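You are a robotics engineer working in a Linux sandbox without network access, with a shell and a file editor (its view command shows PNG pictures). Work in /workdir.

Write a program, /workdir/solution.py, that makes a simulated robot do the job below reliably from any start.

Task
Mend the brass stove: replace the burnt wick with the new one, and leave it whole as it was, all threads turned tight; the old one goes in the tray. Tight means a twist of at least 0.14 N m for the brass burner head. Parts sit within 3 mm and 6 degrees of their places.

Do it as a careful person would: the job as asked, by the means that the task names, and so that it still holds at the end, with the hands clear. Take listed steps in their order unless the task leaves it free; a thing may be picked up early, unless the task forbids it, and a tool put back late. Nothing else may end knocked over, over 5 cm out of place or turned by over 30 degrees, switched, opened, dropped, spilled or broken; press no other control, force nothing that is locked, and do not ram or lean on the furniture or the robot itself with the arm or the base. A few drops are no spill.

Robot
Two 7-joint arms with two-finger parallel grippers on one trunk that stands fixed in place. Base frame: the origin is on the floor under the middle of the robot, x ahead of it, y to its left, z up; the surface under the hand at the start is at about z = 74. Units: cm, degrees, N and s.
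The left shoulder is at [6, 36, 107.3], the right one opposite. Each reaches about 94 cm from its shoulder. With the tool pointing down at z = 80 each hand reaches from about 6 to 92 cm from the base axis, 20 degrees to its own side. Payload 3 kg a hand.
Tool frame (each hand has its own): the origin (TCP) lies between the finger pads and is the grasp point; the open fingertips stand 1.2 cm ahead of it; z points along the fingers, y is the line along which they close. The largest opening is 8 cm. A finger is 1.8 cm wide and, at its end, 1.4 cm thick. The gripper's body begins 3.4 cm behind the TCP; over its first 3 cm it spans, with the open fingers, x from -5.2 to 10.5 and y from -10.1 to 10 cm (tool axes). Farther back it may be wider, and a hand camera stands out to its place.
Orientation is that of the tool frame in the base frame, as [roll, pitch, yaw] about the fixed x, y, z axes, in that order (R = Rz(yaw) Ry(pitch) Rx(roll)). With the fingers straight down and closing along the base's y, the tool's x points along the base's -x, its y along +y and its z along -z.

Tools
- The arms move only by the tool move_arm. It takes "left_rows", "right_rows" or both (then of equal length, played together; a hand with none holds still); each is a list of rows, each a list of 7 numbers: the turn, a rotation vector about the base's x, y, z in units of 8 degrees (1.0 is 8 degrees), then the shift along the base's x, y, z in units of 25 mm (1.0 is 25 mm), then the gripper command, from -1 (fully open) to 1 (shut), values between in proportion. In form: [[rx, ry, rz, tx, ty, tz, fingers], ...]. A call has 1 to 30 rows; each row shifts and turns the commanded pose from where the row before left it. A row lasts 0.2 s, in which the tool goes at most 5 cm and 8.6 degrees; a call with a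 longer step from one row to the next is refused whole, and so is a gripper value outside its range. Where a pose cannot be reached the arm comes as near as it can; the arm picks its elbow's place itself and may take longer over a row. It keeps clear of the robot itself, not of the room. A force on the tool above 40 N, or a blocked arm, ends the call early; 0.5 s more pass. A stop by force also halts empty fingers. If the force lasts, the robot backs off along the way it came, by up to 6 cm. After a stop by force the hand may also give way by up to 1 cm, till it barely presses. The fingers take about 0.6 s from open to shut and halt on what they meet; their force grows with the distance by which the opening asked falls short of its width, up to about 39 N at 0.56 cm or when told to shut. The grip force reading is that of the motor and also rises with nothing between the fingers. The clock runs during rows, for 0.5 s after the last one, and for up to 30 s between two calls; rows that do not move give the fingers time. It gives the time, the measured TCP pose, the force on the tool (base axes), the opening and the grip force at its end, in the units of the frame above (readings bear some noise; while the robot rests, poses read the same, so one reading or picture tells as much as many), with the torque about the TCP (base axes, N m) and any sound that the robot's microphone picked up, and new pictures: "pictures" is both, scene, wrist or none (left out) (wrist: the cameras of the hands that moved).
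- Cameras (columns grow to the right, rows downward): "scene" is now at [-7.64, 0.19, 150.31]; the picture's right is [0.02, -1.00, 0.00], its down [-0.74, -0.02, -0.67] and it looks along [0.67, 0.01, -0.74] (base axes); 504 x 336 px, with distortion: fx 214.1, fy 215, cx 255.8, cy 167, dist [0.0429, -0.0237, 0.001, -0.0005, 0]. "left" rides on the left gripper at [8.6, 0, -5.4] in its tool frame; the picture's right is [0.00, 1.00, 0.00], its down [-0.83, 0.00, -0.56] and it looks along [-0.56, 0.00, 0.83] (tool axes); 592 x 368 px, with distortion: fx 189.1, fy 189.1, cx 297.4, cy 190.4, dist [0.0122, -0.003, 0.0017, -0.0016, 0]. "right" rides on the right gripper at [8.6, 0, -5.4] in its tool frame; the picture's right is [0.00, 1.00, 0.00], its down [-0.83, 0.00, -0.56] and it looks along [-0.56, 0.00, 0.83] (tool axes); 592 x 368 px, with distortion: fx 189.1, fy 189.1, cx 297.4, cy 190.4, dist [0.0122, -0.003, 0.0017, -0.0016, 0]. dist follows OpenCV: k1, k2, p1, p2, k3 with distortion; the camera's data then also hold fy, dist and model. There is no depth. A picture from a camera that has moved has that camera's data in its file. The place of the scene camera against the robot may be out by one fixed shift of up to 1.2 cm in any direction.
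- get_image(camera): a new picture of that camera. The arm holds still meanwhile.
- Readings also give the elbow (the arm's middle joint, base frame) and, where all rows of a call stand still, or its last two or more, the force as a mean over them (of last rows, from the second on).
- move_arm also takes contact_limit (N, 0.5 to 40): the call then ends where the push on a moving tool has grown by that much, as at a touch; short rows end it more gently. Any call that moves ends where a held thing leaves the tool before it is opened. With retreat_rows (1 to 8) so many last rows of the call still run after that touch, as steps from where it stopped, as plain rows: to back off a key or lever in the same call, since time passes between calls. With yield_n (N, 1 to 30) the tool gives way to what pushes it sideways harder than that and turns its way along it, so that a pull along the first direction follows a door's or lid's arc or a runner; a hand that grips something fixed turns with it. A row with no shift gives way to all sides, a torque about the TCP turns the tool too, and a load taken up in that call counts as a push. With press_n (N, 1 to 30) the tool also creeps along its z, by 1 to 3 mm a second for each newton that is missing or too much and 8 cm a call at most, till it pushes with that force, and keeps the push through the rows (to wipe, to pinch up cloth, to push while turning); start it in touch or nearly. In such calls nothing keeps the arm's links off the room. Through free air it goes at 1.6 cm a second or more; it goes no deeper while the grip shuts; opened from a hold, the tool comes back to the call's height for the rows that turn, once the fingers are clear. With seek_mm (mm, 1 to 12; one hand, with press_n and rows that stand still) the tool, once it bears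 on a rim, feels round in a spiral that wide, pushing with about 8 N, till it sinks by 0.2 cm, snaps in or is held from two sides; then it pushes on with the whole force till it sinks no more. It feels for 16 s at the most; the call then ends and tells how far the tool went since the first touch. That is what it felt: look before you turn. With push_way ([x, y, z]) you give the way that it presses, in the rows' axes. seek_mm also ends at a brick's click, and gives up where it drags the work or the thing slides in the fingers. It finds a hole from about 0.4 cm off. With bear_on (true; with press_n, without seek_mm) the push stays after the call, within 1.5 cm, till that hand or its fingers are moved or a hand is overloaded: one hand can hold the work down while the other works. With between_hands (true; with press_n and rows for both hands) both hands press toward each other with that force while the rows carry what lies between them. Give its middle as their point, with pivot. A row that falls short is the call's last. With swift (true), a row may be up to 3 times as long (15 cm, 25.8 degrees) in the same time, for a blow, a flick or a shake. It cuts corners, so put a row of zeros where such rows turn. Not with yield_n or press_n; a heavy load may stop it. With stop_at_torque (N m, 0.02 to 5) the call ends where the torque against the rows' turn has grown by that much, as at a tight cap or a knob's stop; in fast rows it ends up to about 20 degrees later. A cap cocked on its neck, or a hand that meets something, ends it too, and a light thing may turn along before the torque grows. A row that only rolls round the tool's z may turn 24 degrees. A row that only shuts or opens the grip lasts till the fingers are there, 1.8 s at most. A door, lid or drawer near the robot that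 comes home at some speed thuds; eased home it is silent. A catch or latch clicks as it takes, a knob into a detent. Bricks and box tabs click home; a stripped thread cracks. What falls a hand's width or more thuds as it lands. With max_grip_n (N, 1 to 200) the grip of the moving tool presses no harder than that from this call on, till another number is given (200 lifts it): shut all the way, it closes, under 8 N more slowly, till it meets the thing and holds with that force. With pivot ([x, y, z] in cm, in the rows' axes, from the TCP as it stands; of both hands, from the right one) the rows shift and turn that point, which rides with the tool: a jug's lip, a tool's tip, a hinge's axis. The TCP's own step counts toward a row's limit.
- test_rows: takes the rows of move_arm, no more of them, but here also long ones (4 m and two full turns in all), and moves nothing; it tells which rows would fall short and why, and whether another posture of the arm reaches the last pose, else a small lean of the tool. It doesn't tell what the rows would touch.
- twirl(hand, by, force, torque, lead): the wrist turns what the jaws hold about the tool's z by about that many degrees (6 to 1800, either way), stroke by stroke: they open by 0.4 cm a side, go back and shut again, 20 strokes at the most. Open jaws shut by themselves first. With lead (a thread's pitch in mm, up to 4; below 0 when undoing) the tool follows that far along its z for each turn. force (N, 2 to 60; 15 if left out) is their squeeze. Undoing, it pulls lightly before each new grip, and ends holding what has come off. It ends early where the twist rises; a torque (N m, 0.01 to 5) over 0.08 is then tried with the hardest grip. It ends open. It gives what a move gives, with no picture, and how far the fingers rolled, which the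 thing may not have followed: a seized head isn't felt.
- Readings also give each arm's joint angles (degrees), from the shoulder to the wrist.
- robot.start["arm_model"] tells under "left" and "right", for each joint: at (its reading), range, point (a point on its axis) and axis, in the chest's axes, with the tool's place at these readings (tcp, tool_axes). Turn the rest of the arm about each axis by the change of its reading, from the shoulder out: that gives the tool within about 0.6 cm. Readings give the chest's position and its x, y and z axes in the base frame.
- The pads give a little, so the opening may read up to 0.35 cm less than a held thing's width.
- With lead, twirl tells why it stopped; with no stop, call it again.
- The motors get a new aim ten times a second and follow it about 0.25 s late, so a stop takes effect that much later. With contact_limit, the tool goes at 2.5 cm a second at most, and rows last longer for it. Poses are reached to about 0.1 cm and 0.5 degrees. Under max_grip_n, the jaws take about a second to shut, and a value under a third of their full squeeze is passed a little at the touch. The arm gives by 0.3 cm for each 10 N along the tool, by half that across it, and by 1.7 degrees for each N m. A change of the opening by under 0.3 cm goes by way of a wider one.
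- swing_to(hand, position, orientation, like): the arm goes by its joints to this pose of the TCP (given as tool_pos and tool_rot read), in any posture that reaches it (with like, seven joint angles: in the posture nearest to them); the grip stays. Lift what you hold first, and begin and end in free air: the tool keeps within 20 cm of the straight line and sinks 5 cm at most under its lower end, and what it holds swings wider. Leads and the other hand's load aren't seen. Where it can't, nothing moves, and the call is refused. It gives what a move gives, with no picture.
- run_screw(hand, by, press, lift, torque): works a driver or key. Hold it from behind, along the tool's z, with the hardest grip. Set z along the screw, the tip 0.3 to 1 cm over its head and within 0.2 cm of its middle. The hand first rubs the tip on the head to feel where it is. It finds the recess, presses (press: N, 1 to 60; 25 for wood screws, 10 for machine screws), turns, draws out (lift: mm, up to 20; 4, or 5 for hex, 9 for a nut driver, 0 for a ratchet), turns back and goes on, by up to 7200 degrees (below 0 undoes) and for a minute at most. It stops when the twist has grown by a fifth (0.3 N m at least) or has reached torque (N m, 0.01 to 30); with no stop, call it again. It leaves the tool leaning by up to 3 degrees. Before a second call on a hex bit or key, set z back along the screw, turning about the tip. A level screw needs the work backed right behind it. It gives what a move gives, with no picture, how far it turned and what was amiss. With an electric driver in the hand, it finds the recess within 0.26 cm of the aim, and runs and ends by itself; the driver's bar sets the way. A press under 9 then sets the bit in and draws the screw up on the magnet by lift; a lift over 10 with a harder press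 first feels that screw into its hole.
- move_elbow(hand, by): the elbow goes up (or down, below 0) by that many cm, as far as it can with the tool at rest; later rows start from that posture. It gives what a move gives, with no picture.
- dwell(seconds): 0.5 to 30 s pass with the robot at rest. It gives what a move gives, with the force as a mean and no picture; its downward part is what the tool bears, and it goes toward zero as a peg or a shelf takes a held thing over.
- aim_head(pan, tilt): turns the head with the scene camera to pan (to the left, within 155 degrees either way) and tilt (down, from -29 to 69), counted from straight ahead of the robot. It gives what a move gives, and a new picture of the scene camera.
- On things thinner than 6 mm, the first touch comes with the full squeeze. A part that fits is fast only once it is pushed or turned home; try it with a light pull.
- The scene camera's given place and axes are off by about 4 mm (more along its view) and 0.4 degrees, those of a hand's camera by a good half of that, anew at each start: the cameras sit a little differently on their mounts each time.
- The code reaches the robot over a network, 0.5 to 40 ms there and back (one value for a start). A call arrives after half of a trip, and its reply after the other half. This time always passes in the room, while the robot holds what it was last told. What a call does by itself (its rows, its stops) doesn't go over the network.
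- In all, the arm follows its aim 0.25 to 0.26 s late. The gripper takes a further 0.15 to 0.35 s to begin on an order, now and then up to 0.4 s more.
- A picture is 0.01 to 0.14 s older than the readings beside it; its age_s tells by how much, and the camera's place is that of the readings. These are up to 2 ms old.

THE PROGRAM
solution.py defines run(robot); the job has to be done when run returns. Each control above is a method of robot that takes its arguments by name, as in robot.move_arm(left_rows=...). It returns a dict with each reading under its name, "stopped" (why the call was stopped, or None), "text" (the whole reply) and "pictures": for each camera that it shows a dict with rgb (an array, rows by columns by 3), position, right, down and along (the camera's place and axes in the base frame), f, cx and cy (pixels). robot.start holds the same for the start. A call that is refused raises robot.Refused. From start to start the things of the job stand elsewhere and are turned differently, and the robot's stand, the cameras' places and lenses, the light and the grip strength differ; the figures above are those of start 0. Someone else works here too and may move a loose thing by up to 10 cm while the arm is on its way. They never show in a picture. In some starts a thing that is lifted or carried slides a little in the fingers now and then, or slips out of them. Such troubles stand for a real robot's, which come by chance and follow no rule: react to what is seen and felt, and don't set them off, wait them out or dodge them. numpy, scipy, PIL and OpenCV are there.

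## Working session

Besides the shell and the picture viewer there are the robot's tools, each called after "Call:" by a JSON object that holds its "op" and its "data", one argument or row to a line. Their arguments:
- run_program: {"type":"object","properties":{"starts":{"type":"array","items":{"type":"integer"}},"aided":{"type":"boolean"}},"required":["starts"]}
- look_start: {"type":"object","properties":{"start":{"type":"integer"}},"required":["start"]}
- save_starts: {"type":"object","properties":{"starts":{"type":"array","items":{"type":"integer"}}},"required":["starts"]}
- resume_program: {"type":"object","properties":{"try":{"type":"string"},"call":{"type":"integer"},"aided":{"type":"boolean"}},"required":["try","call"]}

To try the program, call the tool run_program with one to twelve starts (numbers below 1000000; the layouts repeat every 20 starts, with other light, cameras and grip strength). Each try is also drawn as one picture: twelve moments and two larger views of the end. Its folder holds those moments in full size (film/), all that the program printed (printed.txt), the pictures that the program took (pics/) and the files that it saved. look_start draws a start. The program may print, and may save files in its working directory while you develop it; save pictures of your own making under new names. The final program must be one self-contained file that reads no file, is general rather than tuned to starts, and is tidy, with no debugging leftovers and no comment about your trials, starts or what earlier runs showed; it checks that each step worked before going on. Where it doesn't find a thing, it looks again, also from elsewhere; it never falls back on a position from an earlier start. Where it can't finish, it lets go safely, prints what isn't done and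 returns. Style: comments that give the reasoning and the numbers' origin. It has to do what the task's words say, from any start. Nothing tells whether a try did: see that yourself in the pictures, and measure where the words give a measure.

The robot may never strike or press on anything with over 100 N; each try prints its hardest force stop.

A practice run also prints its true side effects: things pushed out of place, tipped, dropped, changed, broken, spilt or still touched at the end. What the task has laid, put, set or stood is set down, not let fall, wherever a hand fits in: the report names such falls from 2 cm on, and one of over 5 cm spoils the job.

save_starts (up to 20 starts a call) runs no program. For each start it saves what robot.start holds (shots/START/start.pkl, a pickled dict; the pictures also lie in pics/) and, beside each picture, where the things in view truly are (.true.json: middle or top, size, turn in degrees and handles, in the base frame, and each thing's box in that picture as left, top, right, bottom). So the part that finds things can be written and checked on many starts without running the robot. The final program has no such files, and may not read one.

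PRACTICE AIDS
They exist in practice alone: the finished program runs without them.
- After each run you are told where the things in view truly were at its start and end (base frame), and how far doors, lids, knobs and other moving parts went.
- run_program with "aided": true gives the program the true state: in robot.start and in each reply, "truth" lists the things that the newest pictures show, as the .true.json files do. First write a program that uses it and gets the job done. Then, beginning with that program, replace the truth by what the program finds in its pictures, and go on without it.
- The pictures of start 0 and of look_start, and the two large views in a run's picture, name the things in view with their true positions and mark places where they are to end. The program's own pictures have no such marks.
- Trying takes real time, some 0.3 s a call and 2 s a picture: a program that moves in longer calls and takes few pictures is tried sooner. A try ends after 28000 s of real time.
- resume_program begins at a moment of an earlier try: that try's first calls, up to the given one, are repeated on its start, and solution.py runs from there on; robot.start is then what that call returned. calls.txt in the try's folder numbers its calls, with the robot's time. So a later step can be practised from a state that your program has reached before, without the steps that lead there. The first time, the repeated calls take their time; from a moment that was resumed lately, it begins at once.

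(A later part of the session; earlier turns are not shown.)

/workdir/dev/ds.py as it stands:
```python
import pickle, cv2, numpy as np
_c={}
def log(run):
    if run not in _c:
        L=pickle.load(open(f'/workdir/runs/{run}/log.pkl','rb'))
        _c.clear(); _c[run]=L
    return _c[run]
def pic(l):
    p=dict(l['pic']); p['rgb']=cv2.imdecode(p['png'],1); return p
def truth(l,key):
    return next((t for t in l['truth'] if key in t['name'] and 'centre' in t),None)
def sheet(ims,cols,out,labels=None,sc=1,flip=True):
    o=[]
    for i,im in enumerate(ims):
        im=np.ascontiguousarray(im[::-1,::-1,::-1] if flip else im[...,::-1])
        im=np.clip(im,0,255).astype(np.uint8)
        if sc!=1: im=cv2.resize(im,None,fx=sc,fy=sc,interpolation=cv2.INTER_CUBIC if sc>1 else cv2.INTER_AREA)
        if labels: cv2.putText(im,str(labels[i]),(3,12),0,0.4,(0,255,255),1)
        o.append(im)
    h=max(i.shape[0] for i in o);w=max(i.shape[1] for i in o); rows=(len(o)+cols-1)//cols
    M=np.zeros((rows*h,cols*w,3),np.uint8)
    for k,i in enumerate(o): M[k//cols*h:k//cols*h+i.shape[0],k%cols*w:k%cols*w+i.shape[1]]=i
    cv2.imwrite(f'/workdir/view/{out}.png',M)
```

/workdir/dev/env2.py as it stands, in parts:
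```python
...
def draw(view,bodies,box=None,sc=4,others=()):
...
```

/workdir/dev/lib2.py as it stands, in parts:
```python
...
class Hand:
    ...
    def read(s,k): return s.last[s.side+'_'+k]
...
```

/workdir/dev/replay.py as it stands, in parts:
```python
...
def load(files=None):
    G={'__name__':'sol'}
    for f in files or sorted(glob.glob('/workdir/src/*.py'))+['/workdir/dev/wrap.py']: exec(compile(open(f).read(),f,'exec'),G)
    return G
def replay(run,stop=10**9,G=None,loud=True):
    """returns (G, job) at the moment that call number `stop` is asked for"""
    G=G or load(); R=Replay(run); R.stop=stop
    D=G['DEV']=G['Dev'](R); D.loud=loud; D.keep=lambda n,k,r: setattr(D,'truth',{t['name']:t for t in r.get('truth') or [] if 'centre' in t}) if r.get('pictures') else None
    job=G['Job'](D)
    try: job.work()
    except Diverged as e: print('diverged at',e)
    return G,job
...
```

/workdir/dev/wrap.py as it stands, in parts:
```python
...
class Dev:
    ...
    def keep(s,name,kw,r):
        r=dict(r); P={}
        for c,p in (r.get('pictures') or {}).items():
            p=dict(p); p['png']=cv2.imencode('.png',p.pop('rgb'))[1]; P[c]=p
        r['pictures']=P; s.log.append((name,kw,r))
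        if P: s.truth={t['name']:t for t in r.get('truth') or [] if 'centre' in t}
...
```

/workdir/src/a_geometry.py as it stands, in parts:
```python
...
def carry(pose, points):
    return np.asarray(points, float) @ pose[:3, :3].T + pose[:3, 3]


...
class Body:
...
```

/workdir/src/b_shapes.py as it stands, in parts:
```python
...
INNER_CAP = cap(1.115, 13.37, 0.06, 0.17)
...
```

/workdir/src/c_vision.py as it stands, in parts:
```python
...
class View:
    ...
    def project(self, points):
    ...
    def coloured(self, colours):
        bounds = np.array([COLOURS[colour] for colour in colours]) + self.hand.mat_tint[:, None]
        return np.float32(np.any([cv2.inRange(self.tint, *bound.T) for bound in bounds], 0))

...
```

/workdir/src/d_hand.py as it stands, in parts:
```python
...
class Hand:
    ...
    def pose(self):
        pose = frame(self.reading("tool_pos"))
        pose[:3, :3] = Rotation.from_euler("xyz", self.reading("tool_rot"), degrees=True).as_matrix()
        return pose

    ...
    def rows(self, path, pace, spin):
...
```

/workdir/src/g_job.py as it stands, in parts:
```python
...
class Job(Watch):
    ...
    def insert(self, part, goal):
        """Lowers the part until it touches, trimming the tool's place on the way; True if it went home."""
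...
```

Call:
{"op": "run_program", "data": {
  "starts": [0,1],
  "aided": true
}}

```text
start 0: the program ran to its end; ended at 590 s after 262 calls; force stops 9, the hardest at 59 N; side effects: ps tank was pushed out of place; ps head is still touched; picture: runs/012_start0/film.png
truly, at the start (base frame, cm): new wick middle [48.9, -31.3, 75.5], turned 170.0 degrees; drilled outer cap middle [60.5, -12.0, 87.9], turned -90.0 degrees; three legged pot rest middle [60.6, -12.0, 84.6], turned -90.0 degrees; brass burner head middle [60.5, -12.0, 86.2], turned -90.0 degrees; burnt wick middle [60.5, -12.0, 82.6], turned -90.0 degrees; scrap tray top [59.0, 16.2, 74.4], turned -61.0 degrees; tray middle [59.0, 16.2, 75.3], turned -61.0 degrees; red lead middle [78.4, 11.0, 74.3]; grey lead middle [78.4, 25.0, 74.2]
truly, at the end (base frame, cm): new wick middle [42.7, -44.9, 109.0], turned 164.0 degrees; small inner cap middle [59.9, -57.9, 75.1], turned -92.0 degrees; drilled outer cap middle [56.4, -49.6, 75.4], turned -108.0 degrees; three legged pot rest middle [60.6, -63.9, 81.0], turned -90.0 degrees; brass burner head middle [42.8, -45.6, 112.5], turned -105.0 degrees; burnt wick middle [59.0, 16.0, 75.0], turned -60.0 degrees; scrap tray top [59.1, 16.2, 74.4], turned -61.0 degrees; brass stove tank middle [42.7, -43.6, 106.8], turned -179.0 degrees
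Trying to survey: no wood thing of the right size is in view
Trying to take off the inner cap: the inner cap is not where it was
Trying to put on the new wick: stopped in row 14 (right hand): the force on the tool passed its limit at 40 N (the readings are from after the stop); the commanded pose is now the measured one
Trying to put on the inner cap: stopped in row 9 (right hand): the force on the tool passed its limit at 40 N (the readings are from after the stop); the commanded pose is now the measured one
Trying to put on the inner cap: stopped in row 9 (right hand): the force on the tool passed its limit at 40 N (the readings are from after the stop); the commanded pose is now the measured one
Trying to put on the inner cap: stopped in row 7 (right hand): the force on the tool passed its limit at 51 N (the readings are from after the stop); the commanded pose is now the measured one
Trying to put on the inner cap: stopped in row 5 (right hand): the force on the tool passed its limit at 43 N (the readings are from after the stop); the commanded pose is now the measured one
Trying to put on the inner cap: stopped in row 5 (right hand): the force on the tool passed its limit at 58 N (the readings are from after the stop); the commanded pose is now the measured one
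Trying to put on the inner cap: stopped in row 5 (right hand): the force on the tool passed its limit at 44 N (the readings are from after the stop); the commanded pose is now the measured one
Trying to put on the inner cap: stopped in row 5 (right hand): the force on the tool passed its limit at 59 N (the readings are from after the stop); the commanded pose is now the measured one
Trying to put on the inner cap: stopped in row 5 (right hand): the force on the tool passed its limit at 46 N (the readings are from after the stop); the commanded pose is now the measured one
Stopped, as 8 tries to put on the inner cap failed. Not done: the pot rest is not on the stove; the outer cap is not on the stove; the inner cap is not on the stove.
time 590.0 calls 262

start 1: the program ran to its end; ended at 944 s after 472 calls; force stops 2, the hardest at 43 N; side effects: ps tank was pushed out of place; picture: runs/012_start1/film.png
truly, at the start (base frame, cm): new wick middle [49.0, -32.3, 75.3], turned -60.0 degrees; drilled outer cap middle [55.5, -12.0, 87.9], turned -90.0 degrees; three legged pot rest middle [55.6, -12.0, 84.6], turned -90.0 degrees; brass burner head middle [55.5, -12.0, 86.2], turned -90.0 degrees; burnt wick middle [55.5, -12.0, 82.6], turned -90.0 degrees; scrap tray top [50.2, 16.7, 74.4], turned -110.0 degrees; red lead middle [73.4, 11.0, 74.3]; tray middle [50.2, 16.7, 75.3], turned -110.0 degrees; grey lead middle [73.4, 25.0, 74.2]; brass stove tank middle [54.7, -12.0, 80.1], turned -90.0 degrees; red plug middle [85.2, 8.0, 74.6], turned -90.0 degrees; red plug middle [85.2, 14.0, 74.6], turned -90.0 degrees; grey plug middle [85.1, 22.0, 74.5], turned -90.0 degrees; brass stove project board middle [54.5, -14.0, 75.0], turned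 -90.0 degrees; grey plug middle [85.1, 28.0, 74.5], turned -90.0 degrees
truly, at the end (base frame, cm): new wick middle [53.8, -21.1, 82.6], turned -73.0 degrees; small inner cap middle [45.1, -46.5, 75.1], turned -45.0 degrees; drilled outer cap middle [57.4, -36.4, 75.4], turned -84.0 degrees; three legged pot rest middle [55.6, -64.0, 81.0], turned -90.0 degrees; brass burner head middle [53.9, -21.0, 86.2], turned -24.0 degrees; burnt wick middle [50.4, 16.5, 75.0], turned -105.0 degrees; scrap tray top [50.2, 16.7, 74.4], turned -110.0 degrees; brass stove tank middle [53.2, -21.0, 80.1], turned -94.0 degrees
Trying to take off the inner cap: the inner cap is not where it was
Trying to search the inner cap: the inner cap is nowhere to be seen
Trying to put on the inner cap: stopped in row 9 (right hand): the force on the tool passed its limit at 40 N (the readings are from after the stop); the commanded pose is now the measured one
Trying to put on the inner cap: stopped in row 7 (right hand): the held thing left the tool; the commanded pose is now the measured one
Trying to put on the inner cap: the stove is not where it was
Trying to park the inner cap: stopped in row 9 (right hand): the force on the tool passed its limit at 43 N (the readings are from after the stop); the commanded pose is now the measured one
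Trying to put on the inner cap: it does not go into its place
Trying to put on the inner cap: out of reach
Trying to put on the inner cap: out of reach
Trying to park the inner cap: the inner cap is not where it was
Trying to put on the inner cap: the inner cap is not where it was
Stopped, as 8 tries to put on the inner cap failed. Not done: the pot rest is not on the stove; the outer cap is not on the stove; the inner cap is not on the stove.
time 943.8 calls 472
```

```bash
cd /workdir && cut -c1-200 runs/012_start0/trace.txt | head -135
```

```text
#17 t38 calibrate [ 60.5  -11.99  75.2 ] yaw -0.2 ERR [-0.03  0.01] -0.2 mount [ 0.02  0.07 -0.08] [-0.09 -0.04  0.09] [] 4.7s
#17 t38 sight_stove [ 60.51 -12.    75.2 ] yaw -0.3 ERR [-0.02 -0.  ] -0.3 [1.19] 14.6s
#25 t72 survey [] RAISED Mishap no wood thing of the right size is in view []
#38 t94 survey tray [59.05 16.05 75.3 ] 29 board [ 59.52 -14.05  75.2 ] -0 clutter 3262 [] 1.6s
#44 t108 recognise new wick near [ 49.01 -31.5   75.1 ] True (array([ 48.88, -31.25,  75.54]), 35, 'ERR [-0.02  0.05  0.04] tilt 34.8/34') [2.15, 1.06] 3.5s
#44 t108 search ======== new wick [2.15, 1.06] 4.1s
#46 t117 sight_stove [ 60.5  -11.98  75.2 ] yaw -0.2 ERR [-0.03  0.02] -0.2 [1.2] 0.7s
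#46 t117 sight pot rest [ 60.52 -11.97  84.58] ERR [-0.08  0.03 -0.02] tilt 0.0/0 [1.65] 0.4s
#49 t122 grip pot rest at [ 62.68 -11.99  90.93  -0.2    0.    -0.3 ] F[-0.1  0.3  0. ] T[-0.03  0.01  0.05] op 0.49 [1.2, 1.65] 1.4s
#52 t129 sight_load pot rest in hand [ 0.01  0.   -0.08] [-0.08  0.24  0.17] ERR [-0.    0.04 -0.05] tilt 0.2/0 [1.45, 1.45] 2.1s
#55 t137 sight pot rest [ 60.56 -63.91  80.98] ERR [-0.04 -0.01 -0.02] tilt 0.0/0 [1.61] 0.2s
#55 t137 take_off ======== pot rest [1.45, 1.45, 1.61] 4.1s
#57 t142 sight_stove [ 60.49 -11.96  75.2 ] yaw -0.3 ERR [-0.04  0.04] -0.3 [1.27] 0.5s
#57 t142 sight outer cap [ 60.54 -11.97  87.84] ERR [ 0.04  0.03 -0.06] tilt 0.0/0 [1.91] 0.2s
#60 t148 grip outer cap at [ 60.57 -11.99  88.34   0.1   -0.1    0.4 ] F[-0.3 -0.1  1.5] T[ 0.02  0.02 -0.03] op 3.71 [1.27, 1.91] 0.8s
#63 t153 sight_load outer cap in hand [-0.07 -0.01 -0.02] [ 0.   -0.42 -0.  ] ERR [ 0.12  0.02 -0.01] tilt 0.1/0 [1.81, 1.81] 0.9s
#66 t159 sight outer cap [ 60.48 -35.92  75.44] ERR [ 0.08 -0.02  0.04] tilt 0.0/0 [1.66] 0.1s
#66 t159 take_off ======== outer cap [1.81, 1.81, 1.66] 2.2s
#68 t163 sight_stove [ 60.5  -12.01  75.2 ] yaw -0.3 ERR [-0.03 -0.01] -0.3 [1.22] 0.5s
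#68 t163 sight inner cap [ 60.52 -12.02  87.48] ERR [ 0.02 -0.02 -0.02] tilt 0.0/0 [1.35] 0.1s
#71 t168 grip inner cap at [ 60.49 -12.03  88.24  -0.2    0.     0.1 ] F[ 0.5 -0.1 -0.5] T[0.02 0.   0.01] op 2.18 [1.22, 1.35] 0.7s
#74 t174 sight_load inner cap in hand [-0.84 -0.   -0.08] [  0.   -46.15  -0.  ] ERR [ 1.43 -0.07  0.21] tilt 46.2/0 [0.98, 0.74] 0.7s
#77 t181 sight ['inner cap'] RAISED Mishap the inner cap is not where it was [0.91]
#77 t181 take_off ['inner cap'] RAISED Mishap the inner cap is not where it was [0.98, 0.74, 0.91]
#83 t191 recognise inner cap near [ 60.32 -43.32  74.93] True (array([ 60.27, -43.69,  75.11]), 90, 'ERR [-0.03  0.01  0.01] tilt 90.0/90') [1.04, 1.09] 2.3s
#83 t191 search ======== inner cap [1.04, 1.09] 2.6s
#85 t200 sight_stove [ 60.5  -12.04  75.2 ] yaw -0.2 ERR [-0.03 -0.04] -0.2 [1.24] 1.3s
#85 t200 sight burner head [ 60.5  -12.04  86.22] ERR [ 0.   -0.04  0.02] tilt 0.0/0 [1.53] 0.1s
#88 t206 grip burner head at [ 60.53 -12.03  86.57 -71.9   -0.1   -0.  ] F[-0.4 -2.4 -0.3] T[0.   0.   0.03] op 4.29 [1.24, 1.53] 1.6s
#88 t206 grip_head rise 0.02 [1.24, 1.53] 1.6s
#90 t209 turn_head 30 True at [ 60.58 -12.    86.57 -42.2   -0.1   -0.  ] F[-4.7 -2.9 18.9] T[-0.09  0.25  0.01] op 4.29 [] 0.0s
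#92 t213 sight_stove [ 60.56 -11.92  75.2 ] yaw 0.1 ERR [-0.07  0.08] 0.1 [1.17] 0.9s
#92 t213 sight burner head [ 60.56 -11.92  86.33] ERR [0.06 0.08 0.13] tilt 0.0/0 [1.48] 0.1s
#95 t218 grip burner head at [ 60.57 -11.93  86.56 -72.     0.1   -0.4 ] F[-0.6 -0.1  0.3] T[0.02 0.02 0.03] op 4.29 [1.17, 1.48] 1.1s
#95 t218 grip_head rise 0.12 [1.17, 1.48] 1.1s
#97 t226 turn_head 255 True at [ 60.59 -11.93  86.63 182.6    0.1   -0.3 ] F[-0.1 -0.9  7.6] T[-0.03  0.14 -0.01] op 4.29 [] 0.0s
#100 t236 sight_stove [ 60.6 -11.9  75.2] yaw 0.2 ERR [-0.03  0.  ] 0.2 [1.19] 1.3s
#100 t236 sight burner head [ 60.6  -11.9   86.44] ERR [0.   0.   0.14] tilt 0.0/0 [1.49] 0.1s
#103 t242 grip burner head at [ 60.58 -11.88  86.64 -72.2   -0.1   -0.1 ] F[ 0.   0.1 -0.4] T[ 0.   -0.03  0.02] op 4.35 [1.19, 1.49] 1.7s
#103 t242 grip_head rise 0.23 [1.19, 1.49] 1.7s
#105 t250 turn_head 255 True at [ 60.69 -11.92  86.73 182.8   -0.2   -0.1 ] F[ 0.5 -0.5  8. ] T[-0.09  0.11 -0.04] op 4.35 [] 0.1s
#108 t260 sight_stove [ 60.63 -11.87  75.2 ] yaw 0.3 ERR [-0.1   0.03] 0.3 [1.19] 1.2s
#108 t260 sight burner head [ 60.63 -11.87  86.51] ERR [0.03 0.03 0.11] tilt 0.0/0 [1.5] 0.1s
#111 t265 grip burner head at [ 60.62 -11.86  86.73 -71.8   -0.1   -0.3 ] F[-0.1 -0.8  0.6] T[ 0.01 -0.01  0.  ] op 4.31 [1.19, 1.5] 1.6s
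#111 t265 grip_head rise 0.30 [1.19, 1.5] 1.6s
#113 t273 turn_head 255 True at [ 60.72 -11.88  86.84 183.3   -0.1   -0.2 ] F[ 0.1 -1.3  8.4] T[-0.02  0.11  0.  ] op 4.31 [] 0.0s
#116 t283 sight_stove [ 60.69 -11.87  75.2 ] yaw 0.6 ERR [-0.04  0.01] -0.4 [1.2] 1.8s
#116 t283 sight burner head [ 60.69 -11.87  86.61] ERR [-0.01  0.03  0.11] tilt 0.0/0 [1.51] 0.2s
#119 t290 grip burner head at [ 60.69 -11.85  86.78 -71.8   -0.3   -0.1 ] F[ 0.4 -0.3  0.1] T[ 0.02 -0.03 -0.01] op 4.30 [1.2, 1.51] 2.4s
#119 t290 grip_head rise 0.41 [1.2, 1.51] 2.4s
#121 t297 turn_head 255 True at [ 60.76 -11.85  86.89 183.1   -0.2   -0.1 ] F[-1.7 -1.7  6.1] T[-0.01  0.1   0.02] op 4.30 [] 0.1s
#124 t308 sight_stove [ 60.71 -11.8   75.2 ] yaw 0.6 ERR [-0.12  0.08] -0.4 [1.23] 1.6s
#124 t308 sight burner head [ 60.71 -11.8   86.69] ERR [0.01 0.1  0.09] tilt 0.0/0 [1.44] 0.2s
#127 t314 grip burner head at [ 60.72 -11.79  86.99 -72.2   -0.1   -0.  ] F[ 0.3 -0.2  0.6] T[ 0.   -0.05 -0.02] op 4.34 [1.23, 1.44] 2.2s
#127 t314 grip_head rise 0.49 [1.23, 1.44] 2.2s
#129 t322 turn_head 255 True at [ 60.83 -11.77  86.99 182.8   -0.1    0.1 ] F[ 0.8 -1.   8. ] T[-0.05  0.07 -0.04] op 4.34 [] 0.0s
#132 t332 sight_stove [ 60.78 -11.77  75.2 ] yaw 0.9 ERR [-0.05  0.01] -0.1 [1.22] 1.5s
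#132 t332 sight burner head [ 60.78 -11.77  86.65] ERR [-0.02  0.03  0.05] tilt 0.0/0 [1.52] 0.1s
#135 t338 grip burner head at [ 60.71 -11.75  86.9  -72.1   -0.2   -0.1 ] F[-0.5 -0.4  0.2] T[ 0.   -0.02 -0.02] op 4.35 [1.22, 1.52] 1.9s
#135 t338 grip_head rise 0.45 [1.22, 1.52] 1.9s
#136 t339 lifts_off True at [ 60.79 -11.76  87.7  -72.1   -0.2   -0.1 ] F[ 1.  -1.  -0.6] T[0.05 0.   0.  ] op 4.35 [] 0.1s
#138 t344 sight_load burner head in hand [-0.14 -0.01 -0.  ] [0.   0.31 0.  ] ERR [ 0.02 -0.1  -0.02] tilt 0.2/0 [1.52, 1.36] 0.9s
#141 t351 sight burner head [ 70.58 -36.    75.8 ] ERR [0.08 0.   0.  ] tilt 0.0/0 [1.43] 0.2s
#141 t351 take_off ======== burner head [1.52, 1.36, 1.43] 14.2s
#145 t356 sight_stove [ 60.76 -11.8   75.2 ] yaw 0.6 ERR [-0.06 -0.01] -0.4 [1.2] 0.4s
#145 t356 sight burnt wick [ 60.78 -11.8   82.6 ] ERR [-0.02  0.   -0.  ] tilt 0.0/0 [1.74] 0.2s
#148 t362 grip burnt wick at [ 60.8  -11.8   83.69  -0.2    0.3   -0.3 ] F[-0.3  0.7  0.2] T[0.02 0.02 0.03] op 3.72 [1.2, 1.74] 0.8s
#151 t367 sight_tray  [] 0.0s
#151 t367 sight_load burnt wick in hand [-0.   -0.   -0.02] [0.   0.26 0.  ] ERR [ 0.01  0.03 -0.04] tilt 0.2/0 [1.65, 1.66] 0.6s
#154 t373 sight burnt wick [59.03 16.06 75.  ] ERR [ 0.03  0.06 -0.  ] tilt 0.0/0 [1.73] 0.2s
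#154 t373 discard ======== burnt wick [1.65, 1.66, 1.73] 2.0s
#156 t379 sight new wick [ 48.91 -31.24  75.54] ERR [ 0.01 -0.04  0.04] tilt 34.8/34 [2.27] 0.2s
#159 t384 grip new wick at [ 48.88 -31.26  75.52  63.     0.1    0.4 ] F[ 0.2 -0.5 -0.1] T[ 0.02 -0.01  0.06] op 3.68 [2.27] 0.5s
#162 t390 sight_load new wick in hand [ 0.61  0.   -0.87] [  0.   -35.11   0.  ] ERR [-0.03 -0.04 -0.01] tilt 0.3/1 [2.03, 1.87] 0.8s
#163 t394 put_on ['new wick'] RAISED Mishap stopped in row 14 (right hand): the force on the tool passed its limit at 40 N (the readings are from after the stop); the commanded pose is now the measure
#165 t396 sight_load new wick in hand [ 0.57  0.   -0.83] [  0. -35.  -0.] ERR [0.03 0.03 0.01] tilt 0.2/1 [2.02, 1.96] 0.8s
#168 t402 sight new wick [ 52.56 -39.85  74.6 ] ERR [-0.04  0.05 -0.  ] tilt 0.0/0 [2.11] 0.2s
#170 t408 sight new wick [ 52.63 -39.86  74.6 ] ERR [ 0.03  0.04 -0.  ] tilt 0.0/0 [2.08] 0.1s
#173 t414 grip new wick at [ 52.67 -39.88  75.71  -0.3    0.     0.1 ] F[-0.4  0.2 -0.3] T[ 0.    0.   -0.01] op 3.70 [2.08] 0.3s
#176 t418 sight_load new wick in hand [ 0.03 -0.    0.01] [-0.   -0.08 -0.  ] ERR [0.01 0.06 0.02] tilt 0.3/0 [1.7, 1.67] 0.9s
#176 t418 sight_stove [ 60.78 -11.81  75.2 ] yaw 0.5 ERR [-0.05 -0.02] -0.5 [1.11] 0.4s
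#183 t427 insert new wick True miss [-0.06  0.03 -0.    0.19  0.1   0.32] F[-0.3  0.2 -0.1] [] 0.1s
#187 t433 sight_stove [ 60.75 -11.79  75.2 ] yaw 0.7 ERR [-0.08 -0.01] -0.3 [1.24] 0.9s
#187 t433 sight new wick [ 60.7  -11.79  82.61] ERR [0.   0.01 0.01] tilt 0.7/0 [2.23] 0.6s
#187 t433 put_on ======== new wick [1.11, 1.24, 2.23] 3.8s
#189 t439 sight burner head [ 70.58 -35.97  75.8 ] ERR [0.08 0.03 0.  ] tilt 0.0/0 [1.57] 0.2s
#192 t444 grip burner head at [ 70.57 -35.9   76.13   0.     0.    -0.1 ] F[-0.9  0.4  0.2] T[ 0.   -0.02  0.  ] op 4.33 [1.57] 0.3s
#195 t452 sight_load burner head in hand [-0.06 -0.    0.03] [-0. -0. -0.] ERR [-0.08 -0.02  0.  ] tilt 0.4/1 [1.39, 1.38] 1.4s
#195 t452 sight_stove [ 60.63 -11.82  75.2 ] yaw 0.5 ERR [-0.2  -0.03] -0.5 [1.28] 0.7s
#199 t457 insert burner head True miss [ 0.01  0.08  0.38  0.03  0.1  -0.  ] F[ 0.6 -0.1 -0.2] [] 0.0s
#200 t464 turn_head -255 True at [ 60.77 -11.84  86.83 -72.     0.2    0.1 ] F[-1.5 -3.1  9.2] T[-0.08  0.17  0.01] op 4.33 [] 0.1s
#203 t474 sight_stove [ 60.67 -11.75  75.2 ] yaw -0.2 ERR [-0.16  0.05] -0.2 [1.32] 2.3s
#203 t474 sight burner head [ 60.67 -11.75  86.39] ERR [-0.13  0.05 -0.11] tilt 0.0/0 [1.36] 0.2s
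#206 t481 grip burner head at [ 60.6  -11.73  86.7  182.8   -0.1   -0.2 ] F[ 0.6 -0.9  0.1] T[0.26 0.01 0.  ] op 4.35 [1.32, 1.36] 2.9s
#206 t481 grip_head rise 0.19 [1.32, 1.36] 2.9s
#207 t487 turn_head -255 True at [ 60.84 -11.85  86.61 -72.     0.1   -0.1 ] F[-1.3 -1.6 11.7] T[-0.04  0.15 -0.01] op 4.34 [] 0.1s
#210 t497 sight_stove [ 60.66 -11.69  75.2 ] yaw 0.2 ERR [-0.17 -0.01] -0.8 [1.28] 1.9s
#210 t497 sight burner head [ 60.66 -11.69  86.32] ERR [-0.14  0.01 -0.08] tilt 0.0/0 [1.43] 0.2s
#213 t504 grip burner head at [ 60.72 -11.71  86.58 183.     0.    -0.4 ] F[-0.3  0.2  0.2] T[-0.03 -0.05  0.02] op 4.28 [1.28, 1.43] 2.5s
#213 t504 grip_head rise 0.12 [1.28, 1.43] 2.5s
#214 t510 turn_head -255 True at [ 60.77 -11.76  86.48 -71.9    0.1   -0.4 ] F[-1.3 -4.3 11.4] T[-0.06  0.16  0.01] op 4.28 [] 0.1s
#217 t521 sight_stove [ 60.62 -11.69  75.2 ] yaw 0.3 ERR [-0.21 -0.  ] -0.7 [1.31] 1.8s
#217 t521 sight burner head [ 60.62 -11.69  86.24] ERR [-0.08  0.01 -0.06] tilt 0.0/0 [1.45] 0.2s
#220 t527 grip burner head at [ 60.57 -11.73  86.52 183.1    0.3    0.1 ] F[-0.9 -0.1  0.2] T[-0.05 -0.03  0.03] op 4.32 [1.31, 1.45] 2.4s
#220 t527 grip_head rise 0.04 [1.31, 1.45] 2.4s
#221 t534 turn_head -255 True at [ 60.8  -11.8   86.45 -72.1    0.3   -0.  ] F[-2.5 -3.   9. ] T[-0.05 -0.1  -0.01] op 4.32 [] 0.1s
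#224 t544 sight_stove [ 60.63 -11.58  75.2 ] yaw -0.5 ERR [-0.2   0.02] -0.5 [1.29] 1.7s
#224 t544 sight burner head [ 60.63 -11.58  86.15] ERR [-0.07  0.02 -0.05] tilt 0.0/0 [1.38] 0.1s
#227 t550 grip burner head at [ 60.64 -11.56  86.44 183.2   -0.1    0.2 ] F[0.1 0.2 0.7] T[ 0.03 -0.02  0.06] op 4.32 [1.29, 1.38] 2.3s
#227 t550 grip_head rise -0.05 [1.29, 1.38] 2.3s
#228 t552 turn_head -255 False at [ 60.66 -11.51  86.44 136.5   -0.1    0.3 ] F[ 0.3 -0.5 -0.4] T[0.   0.02 0.04] op 4.32 [] 0.1s
#230 t556 sight_stove [ 60.69 -11.44  75.2 ] yaw 3.4 ERR [-0.14  0.1 ] -0.6 [1.14] 1.8s
#230 t556 sight burner head [ 60.69 -11.44  86.05] ERR [-0.01  0.16 -0.15] tilt 0.0/0 [1.23] 0.2s
#233 t563 grip burner head at [ 60.69 -11.48  86.35  89.9    0.3   -0.  ] F[ 0.1 -0.3 -0.2] T[ 0.02 -0.01 -0.05] op 4.36 [1.14, 1.23] 2.1s
#233 t563 grip_head rise -0.15 [1.14, 1.23] 2.1s
#234 t563 turn_head 0 True at [ 60.7  -11.47  86.35  89.9    0.3   -0.  ] F[-3.9 -3.2 12.3] T[-0.02  0.11 -0.05] op 4.36 [] 0.0s
#235 t564 turn_head -2 True at [ 60.73 -11.44  86.35  87.8    0.3   -0.  ] F[-3.2 -2.1 17.2] T[-0.09  0.24  0.2 ] op 4.36 [] 0.0s
#236 t565 turn_head -2 True at [ 60.74 -11.43  86.34  85.4    0.3   -0.  ] F[-4.1 -3.8 20. ] T[-0.1   0.26  0.25] op 4.36 [] 0.0s
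#239 t567 turn_head -2 True at [ 60.76 -11.42  86.34  82.8    0.3   -0.  ] F[-5.  -3.5 20. ] T[-0.07  0.22  0.21] op 4.36 [] 0.0s
#240 t568 turn_head -2 True at [ 60.77 -11.42  86.34  80.7    0.3   -0.  ] F[-4.3 -3.1 20.4] T[-0.05  0.24  0.21] op 4.36 [] 0.0s
#241 t568 turn_head -2 True at [ 60.79 -11.39  86.35  78.1    0.2   -0.  ] F[-4.3 -3.6 19.8] T[-0.06  0.23  0.37] op 4.36 [] 0.0s
#245 t572 put_on ======== burner head [1.38, 1.14, 1.23] 15.8s
#247 t574 grip ['inner cap'] RAISED Mishap stopped in row 9 (right hand): the force on the tool passed its limit at 40 N (the readings are from after the stop); the commanded pose is now the measured 
#247 t574 put_on ['inner cap'] RAISED Mishap stopped in row 9 (right hand): the force on the tool passed its limit at 40 N (the readings are from after the stop); the commanded pose is now the measure
#249 t577 grip ['inner cap'] RAISED Mishap stopped in row 9 (right hand): the force on the tool passed its limit at 40 N (the readings are from after the stop); the commanded pose is now the measured 
#249 t577 put_on ['inner cap'] RAISED Mishap stopped in row 9 (right hand): the force on the tool passed its limit at 40 N (the readings are from after the stop); the commanded pose is now the measure
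#251 t579 grip ['inner cap'] RAISED Mishap stopped in row 7 (right hand): the force on the tool passed its limit at 51 N (the readings are from after the stop); the commanded pose is now the measured 
#251 t579 put_on ['inner cap'] RAISED Mishap stopped in row 7 (right hand): the force on the tool passed its limit at 51 N (the readings are from after the stop); the commanded pose is now the measure
#253 t580 grip ['inner cap'] RAISED Mishap stopped in row 5 (right hand): the force on the tool passed its limit at 43 N (the readings are from after the stop); the commanded pose is now the measured 
#253 t580 put_on ['inner cap'] RAISED Mishap stopped in row 5 (right hand): the force on the tool passed its limit at 43 N (the readings are from after the stop); the commanded pose is now the measure
#255 t582 grip ['inner cap'] RAISED Mishap stopped in row 5 (right hand): the force on the tool passed its limit at 58 N (the readings are from after the stop); the commanded pose is now the measured 
#255 t582 put_on ['inner cap'] RAISED Mishap stopped in row 5 (right hand): the force on the tool passed its limit at 58 N (the readings are from after the stop); the commanded pose is now the measure
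#257 t583 grip ['inner cap'] RAISED Mishap stopped in row 5 (right hand): the force on the tool passed its limit at 44 N (the readings are from after the stop); the commanded pose is now the measured 
#257 t583 put_on ['inner cap'] RAISED Mishap stopped in row 5 (right hand): the force on the tool passed its limit at 44 N (the readings are from after the stop); the commanded pose is now the measure
#259 t585 grip ['inner cap'] RAISED Mishap stopped in row 5 (right hand): the force on the tool passed its limit at 59 N (the readings are from after the stop); the commanded pose is now the measured 
```

View /workdir/runs/012_start0/film.png

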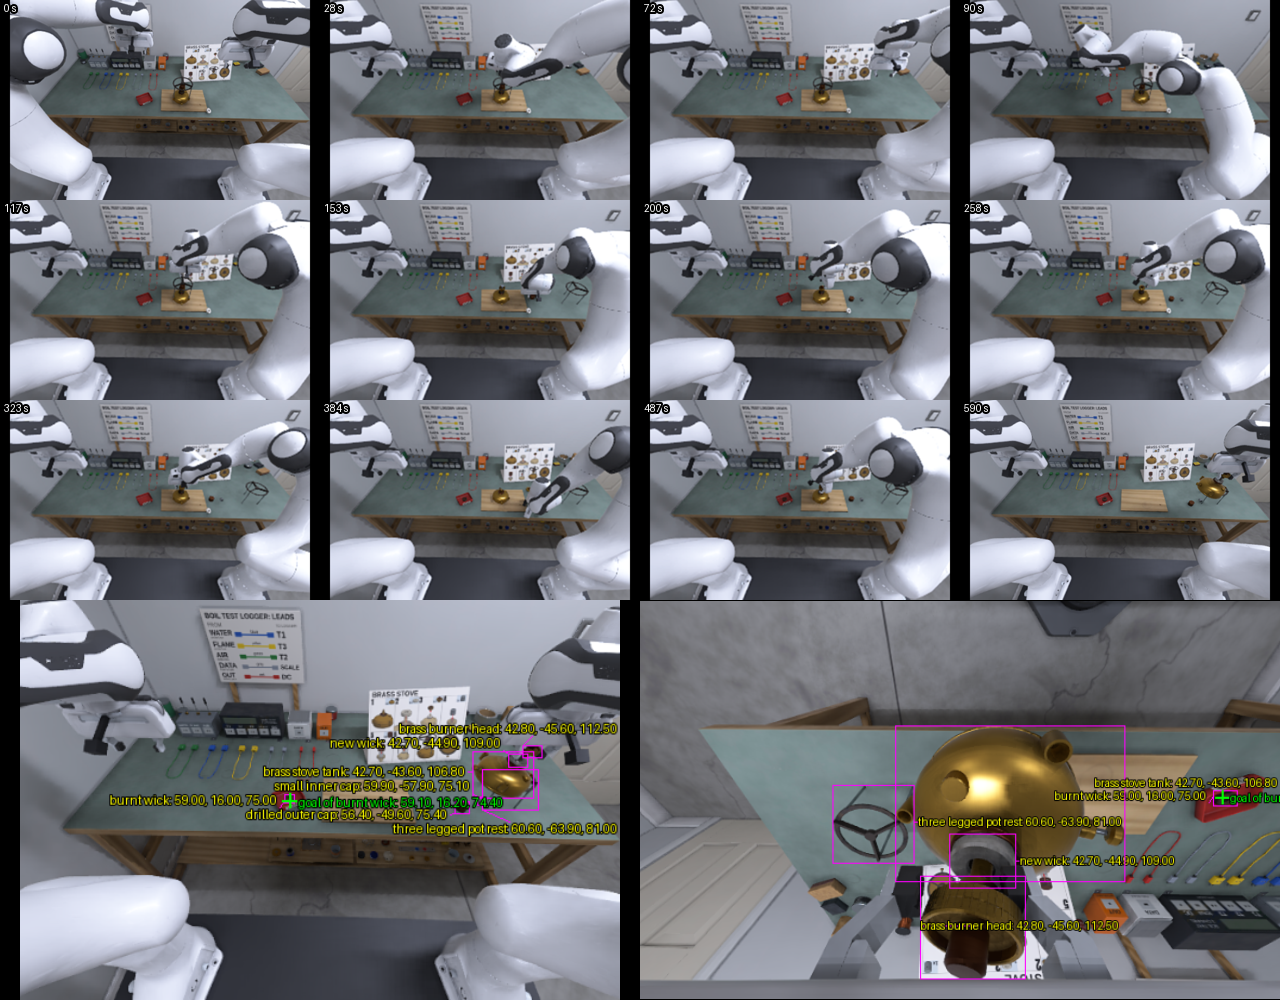

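```bash
cd /workdir && cat > dev/calls.py <<'EOF'
import sys,pickle,numpy as np
np.set_printoptions(precision=2, suppress=True, linewidth=220)
L=pickle.load(open(f'/workdir/runs/{sys.argv[1]}/log.pkl','rb'))
for i in range(int(sys.argv[2]),int(sys.argv[3])+1):
    n,k,r=L[i]; s='left' if 'left_rows' in k else 'right'; rows=np.array(k.get(s+'_rows',[[0]*7]))
    o={a:b for a,b in k.items() if not a.endswith('rows')}
    if isinstance(r,str): print(i,n,'REFUSED',r[:200]); continue
    if n=='test_rows': print(i,n,rows[:,3:6].sum(0)*2.5,r['text'][:int(sys.argv[4]) if len(sys.argv)>4 else 60]); continue
    print(i,s[0],len(rows),'rows',rows[:,3:6].sum(0)*2.5,'g%.2f'%rows[-1,6],o,'->',r[s+'_tool_pos'],r[s+'_tool_rot'],'F',r[s+'_wrist_force'],'op',r[s+'_opening'],(r['stopped'] or '')[:90])
EOF
python dev/calls.py 012_start0 243 247; python dev/calls.py 012_start0 160 167; cut -c1-170 runs/012_start1/trace.txt | grep -n 'inner' | head -8
cat > /tmp/t2.py <<'EOF'
import sys; sys.path.insert(0,'/workdir/dev')
from replay import *
from ds import sheet
exec(open('/workdir/dev/env2.py').read())
G,job=replay('012_start0',27,loud=False)
b=job.bench; V=job.first_views
ims=[v.rgb for v in V]+[255*np.dstack([v.coloured(('wood',))]*3) for v in V]
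sheet(ims,4,'out',sc=0.6)
print(job.right.mat_tint)
EOF
OMP_NUM_THREADS=1 python /tmp/t2.py
```

```text
243 r 1 rows [0. 0. 0.] g1.00 {'pictures': 'none'} -> [60.8, -11.37, 86.35] [179.8, 0.1, -102.0] F [-3.4, -3.0, 19.0] op 4.36 
244 r 1 rows [0. 0. 0.] g1.00 {'pictures': 'none'} -> [60.8, -11.37, 86.35] [179.8, 0.1, -102.1] F [-3.9, -2.1, 19.2] op 4.36 
245 r 1 rows [0. 0. 0.] g-0.52 {'pictures': 'none'} -> [60.8, -11.38, 86.35] [179.8, 0.1, -102.1] F [0.7, 0.7, 0.3] op 6.01 
246 test_rows [ -0.54 -32.31 -10.49] every row is in reach
247 r 19 rows [ -0.54 -32.31  -5.99] g0.02 {'pictures': 'wrist'} -> [61.14, -20.64, 86.93] [-179.5, 8.8, -126.0] F [0.2, -0.7, -4.9] op 4.34 stopped in row 9 (right hand): the force on the tool passed its limit at 40 N (the reading
160 r 4 rows [0.  0.  2.4] g1.00 {'pictures': 'none'} -> [48.88, -31.26, 77.98] [179.9, -0.4, -117.0] F [0.2, 0.9, -0.5] op 3.68 
161 test_rows [ 3.62 -8.79 -2.29] every row is in reach
162 r 17 rows [ 3.62 -8.79  0.21] g1.00 {'pictures': 'wrist'} -> [52.57, -39.94, 78.23] [179.6, -35.1, -44.8] F [-0.2, 0.4, -0.4] op 3.68 
163 r 14 rows [-0.06 -0.06 -3.18] g1.00 {'contact_limit': 3, 'pictures': 'none'} -> [52.45, -40.1, 75.52] [179.9, -35.3, -44.7] F [-0.5, 0.7, 1.9] op 3.68 stopped in row 14 (right hand): the force on the tool passed its limit at 40 N (the readin
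164 test_rows [0.06 0.1  0.13] every row is in reach
165 r 5 rows [0.06 0.1  2.63] g1.00 {'pictures': 'wrist'} -> [52.54, -39.97, 78.2] [179.9, -35.2, -44.8] F [-1.0, 0.0, -0.5] op 3.68 
166 r 14 rows [-0.03 -0.04 -3.15] g1.00 {'contact_limit': 3, 'pictures': 'none'} -> [52.4, -39.94, 75.53] [-179.8, -34.8, -45.5] F [0.2, 0.8, -0.4] op 3.68 stopped in row 14 (right hand): the force on the tool changed by as much as was asked; the
167 r 1 rows [0. 0. 0.] g-0.34 {'pictures': 'none'} -> [52.56, -39.97, 75.53] [-179.7, -34.8, -45.5] F [0.3, 0.3, 0.4] op 5.4 
19:#55 t139 sight inner cap [ 55.54 -11.99  87.5 ] ERR [0.04 0.01 0.  ] tilt 0.0/0 [1.41] 0.1s
20:#58 t145 grip inner cap at [ 55.54 -12.05  88.34   0.4    0.4    0.2 ] F[0.2 0.6 0.3] T[0.01 0.01 0.01] op 2.18 [1.17, 1.41] 0.7s
21:#61 t150 sight_load inner cap in hand [-0.44 -0.01 -0.33] [ -0.   -52.45  -0.  ] ERR [ 1.12 -0.04  0.63] tilt 52.4/0 [1.18, 0.77] 0.7s
22:#64 t158 sight ['inner cap'] RAISED Mishap the inner cap is not where it was [0.84]
23:#64 t158 take_off ['inner cap'] RAISED Mishap the inner cap is not where it was [1.18, 0.77, 0.84]
24:#70 t168 recognise inner cap near [ 50.86 -41.86  74.95] False  [0.87] 2.7s
25:#84 t197 recognise inner cap near [ 51.02 -41.99  75.12] False  [0.85] 2.7s
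26:#93 t213 recognise inner cap near [ 67.52 -80.49  75.12] False  [0.03] 2.1s
Trying to survey: no wood thing of the right size is in view
diverged at 27
[-0.1   0.02  4.63]
```

View /workdir/view/out.png

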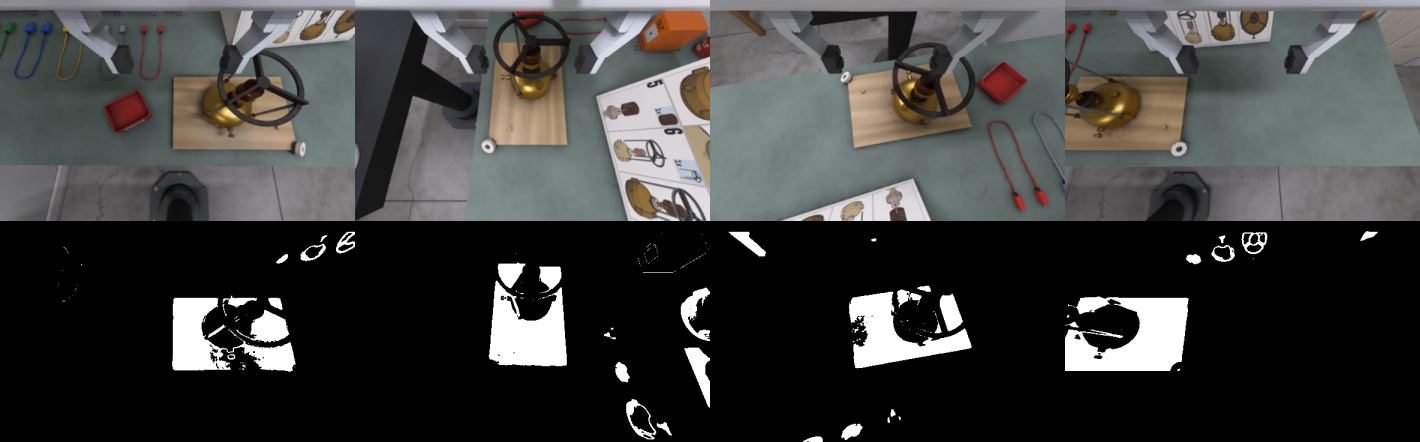

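```bash
cd /workdir && cat > /tmp/t3.py <<'EOF'
import sys; sys.path.insert(0,'/workdir/dev')
from replay import *
exec(open('/workdir/dev/env2.py').read())
ims=[]
for run,n in (('012_start0',74),('012_start1',61)):
    G=load(); keep={}
    f=G['Watch'].sight_load
    def sl(s,v,f=f): keep.update(v=v,p=s.hand.load.pose.copy(),part=s.hand.load); f(s,v); keep['q']=s.hand.load.pose.copy()
    G['Watch'].sight_load=sl
    G,job=replay(run,n+1,G,loud=False)
    v=keep['v']; c=v.project(carry(keep['p'],INNER_CAP.middle)).astype(int); box=(c[0]-70,c[1]-60,c[0]+70,c[1]+60)
    ims+=[draw(v,[Body(INNER_CAP,keep[k])],box,sc=3) for k in 'pq']
    ims.append(cv2.resize(255*np.dstack([v.coloured(('steel',))]*3)[box[1]:box[3],box[0]:box[2]],None,fx=3,fy=3))
sheet(ims,3,'out')
EOF
OMP_NUM_THREADS=1 python /tmp/t3.py | tail -3
```

```text
Trying to survey: no wood thing of the right size is in view
diverged at 75
diverged at 62
```

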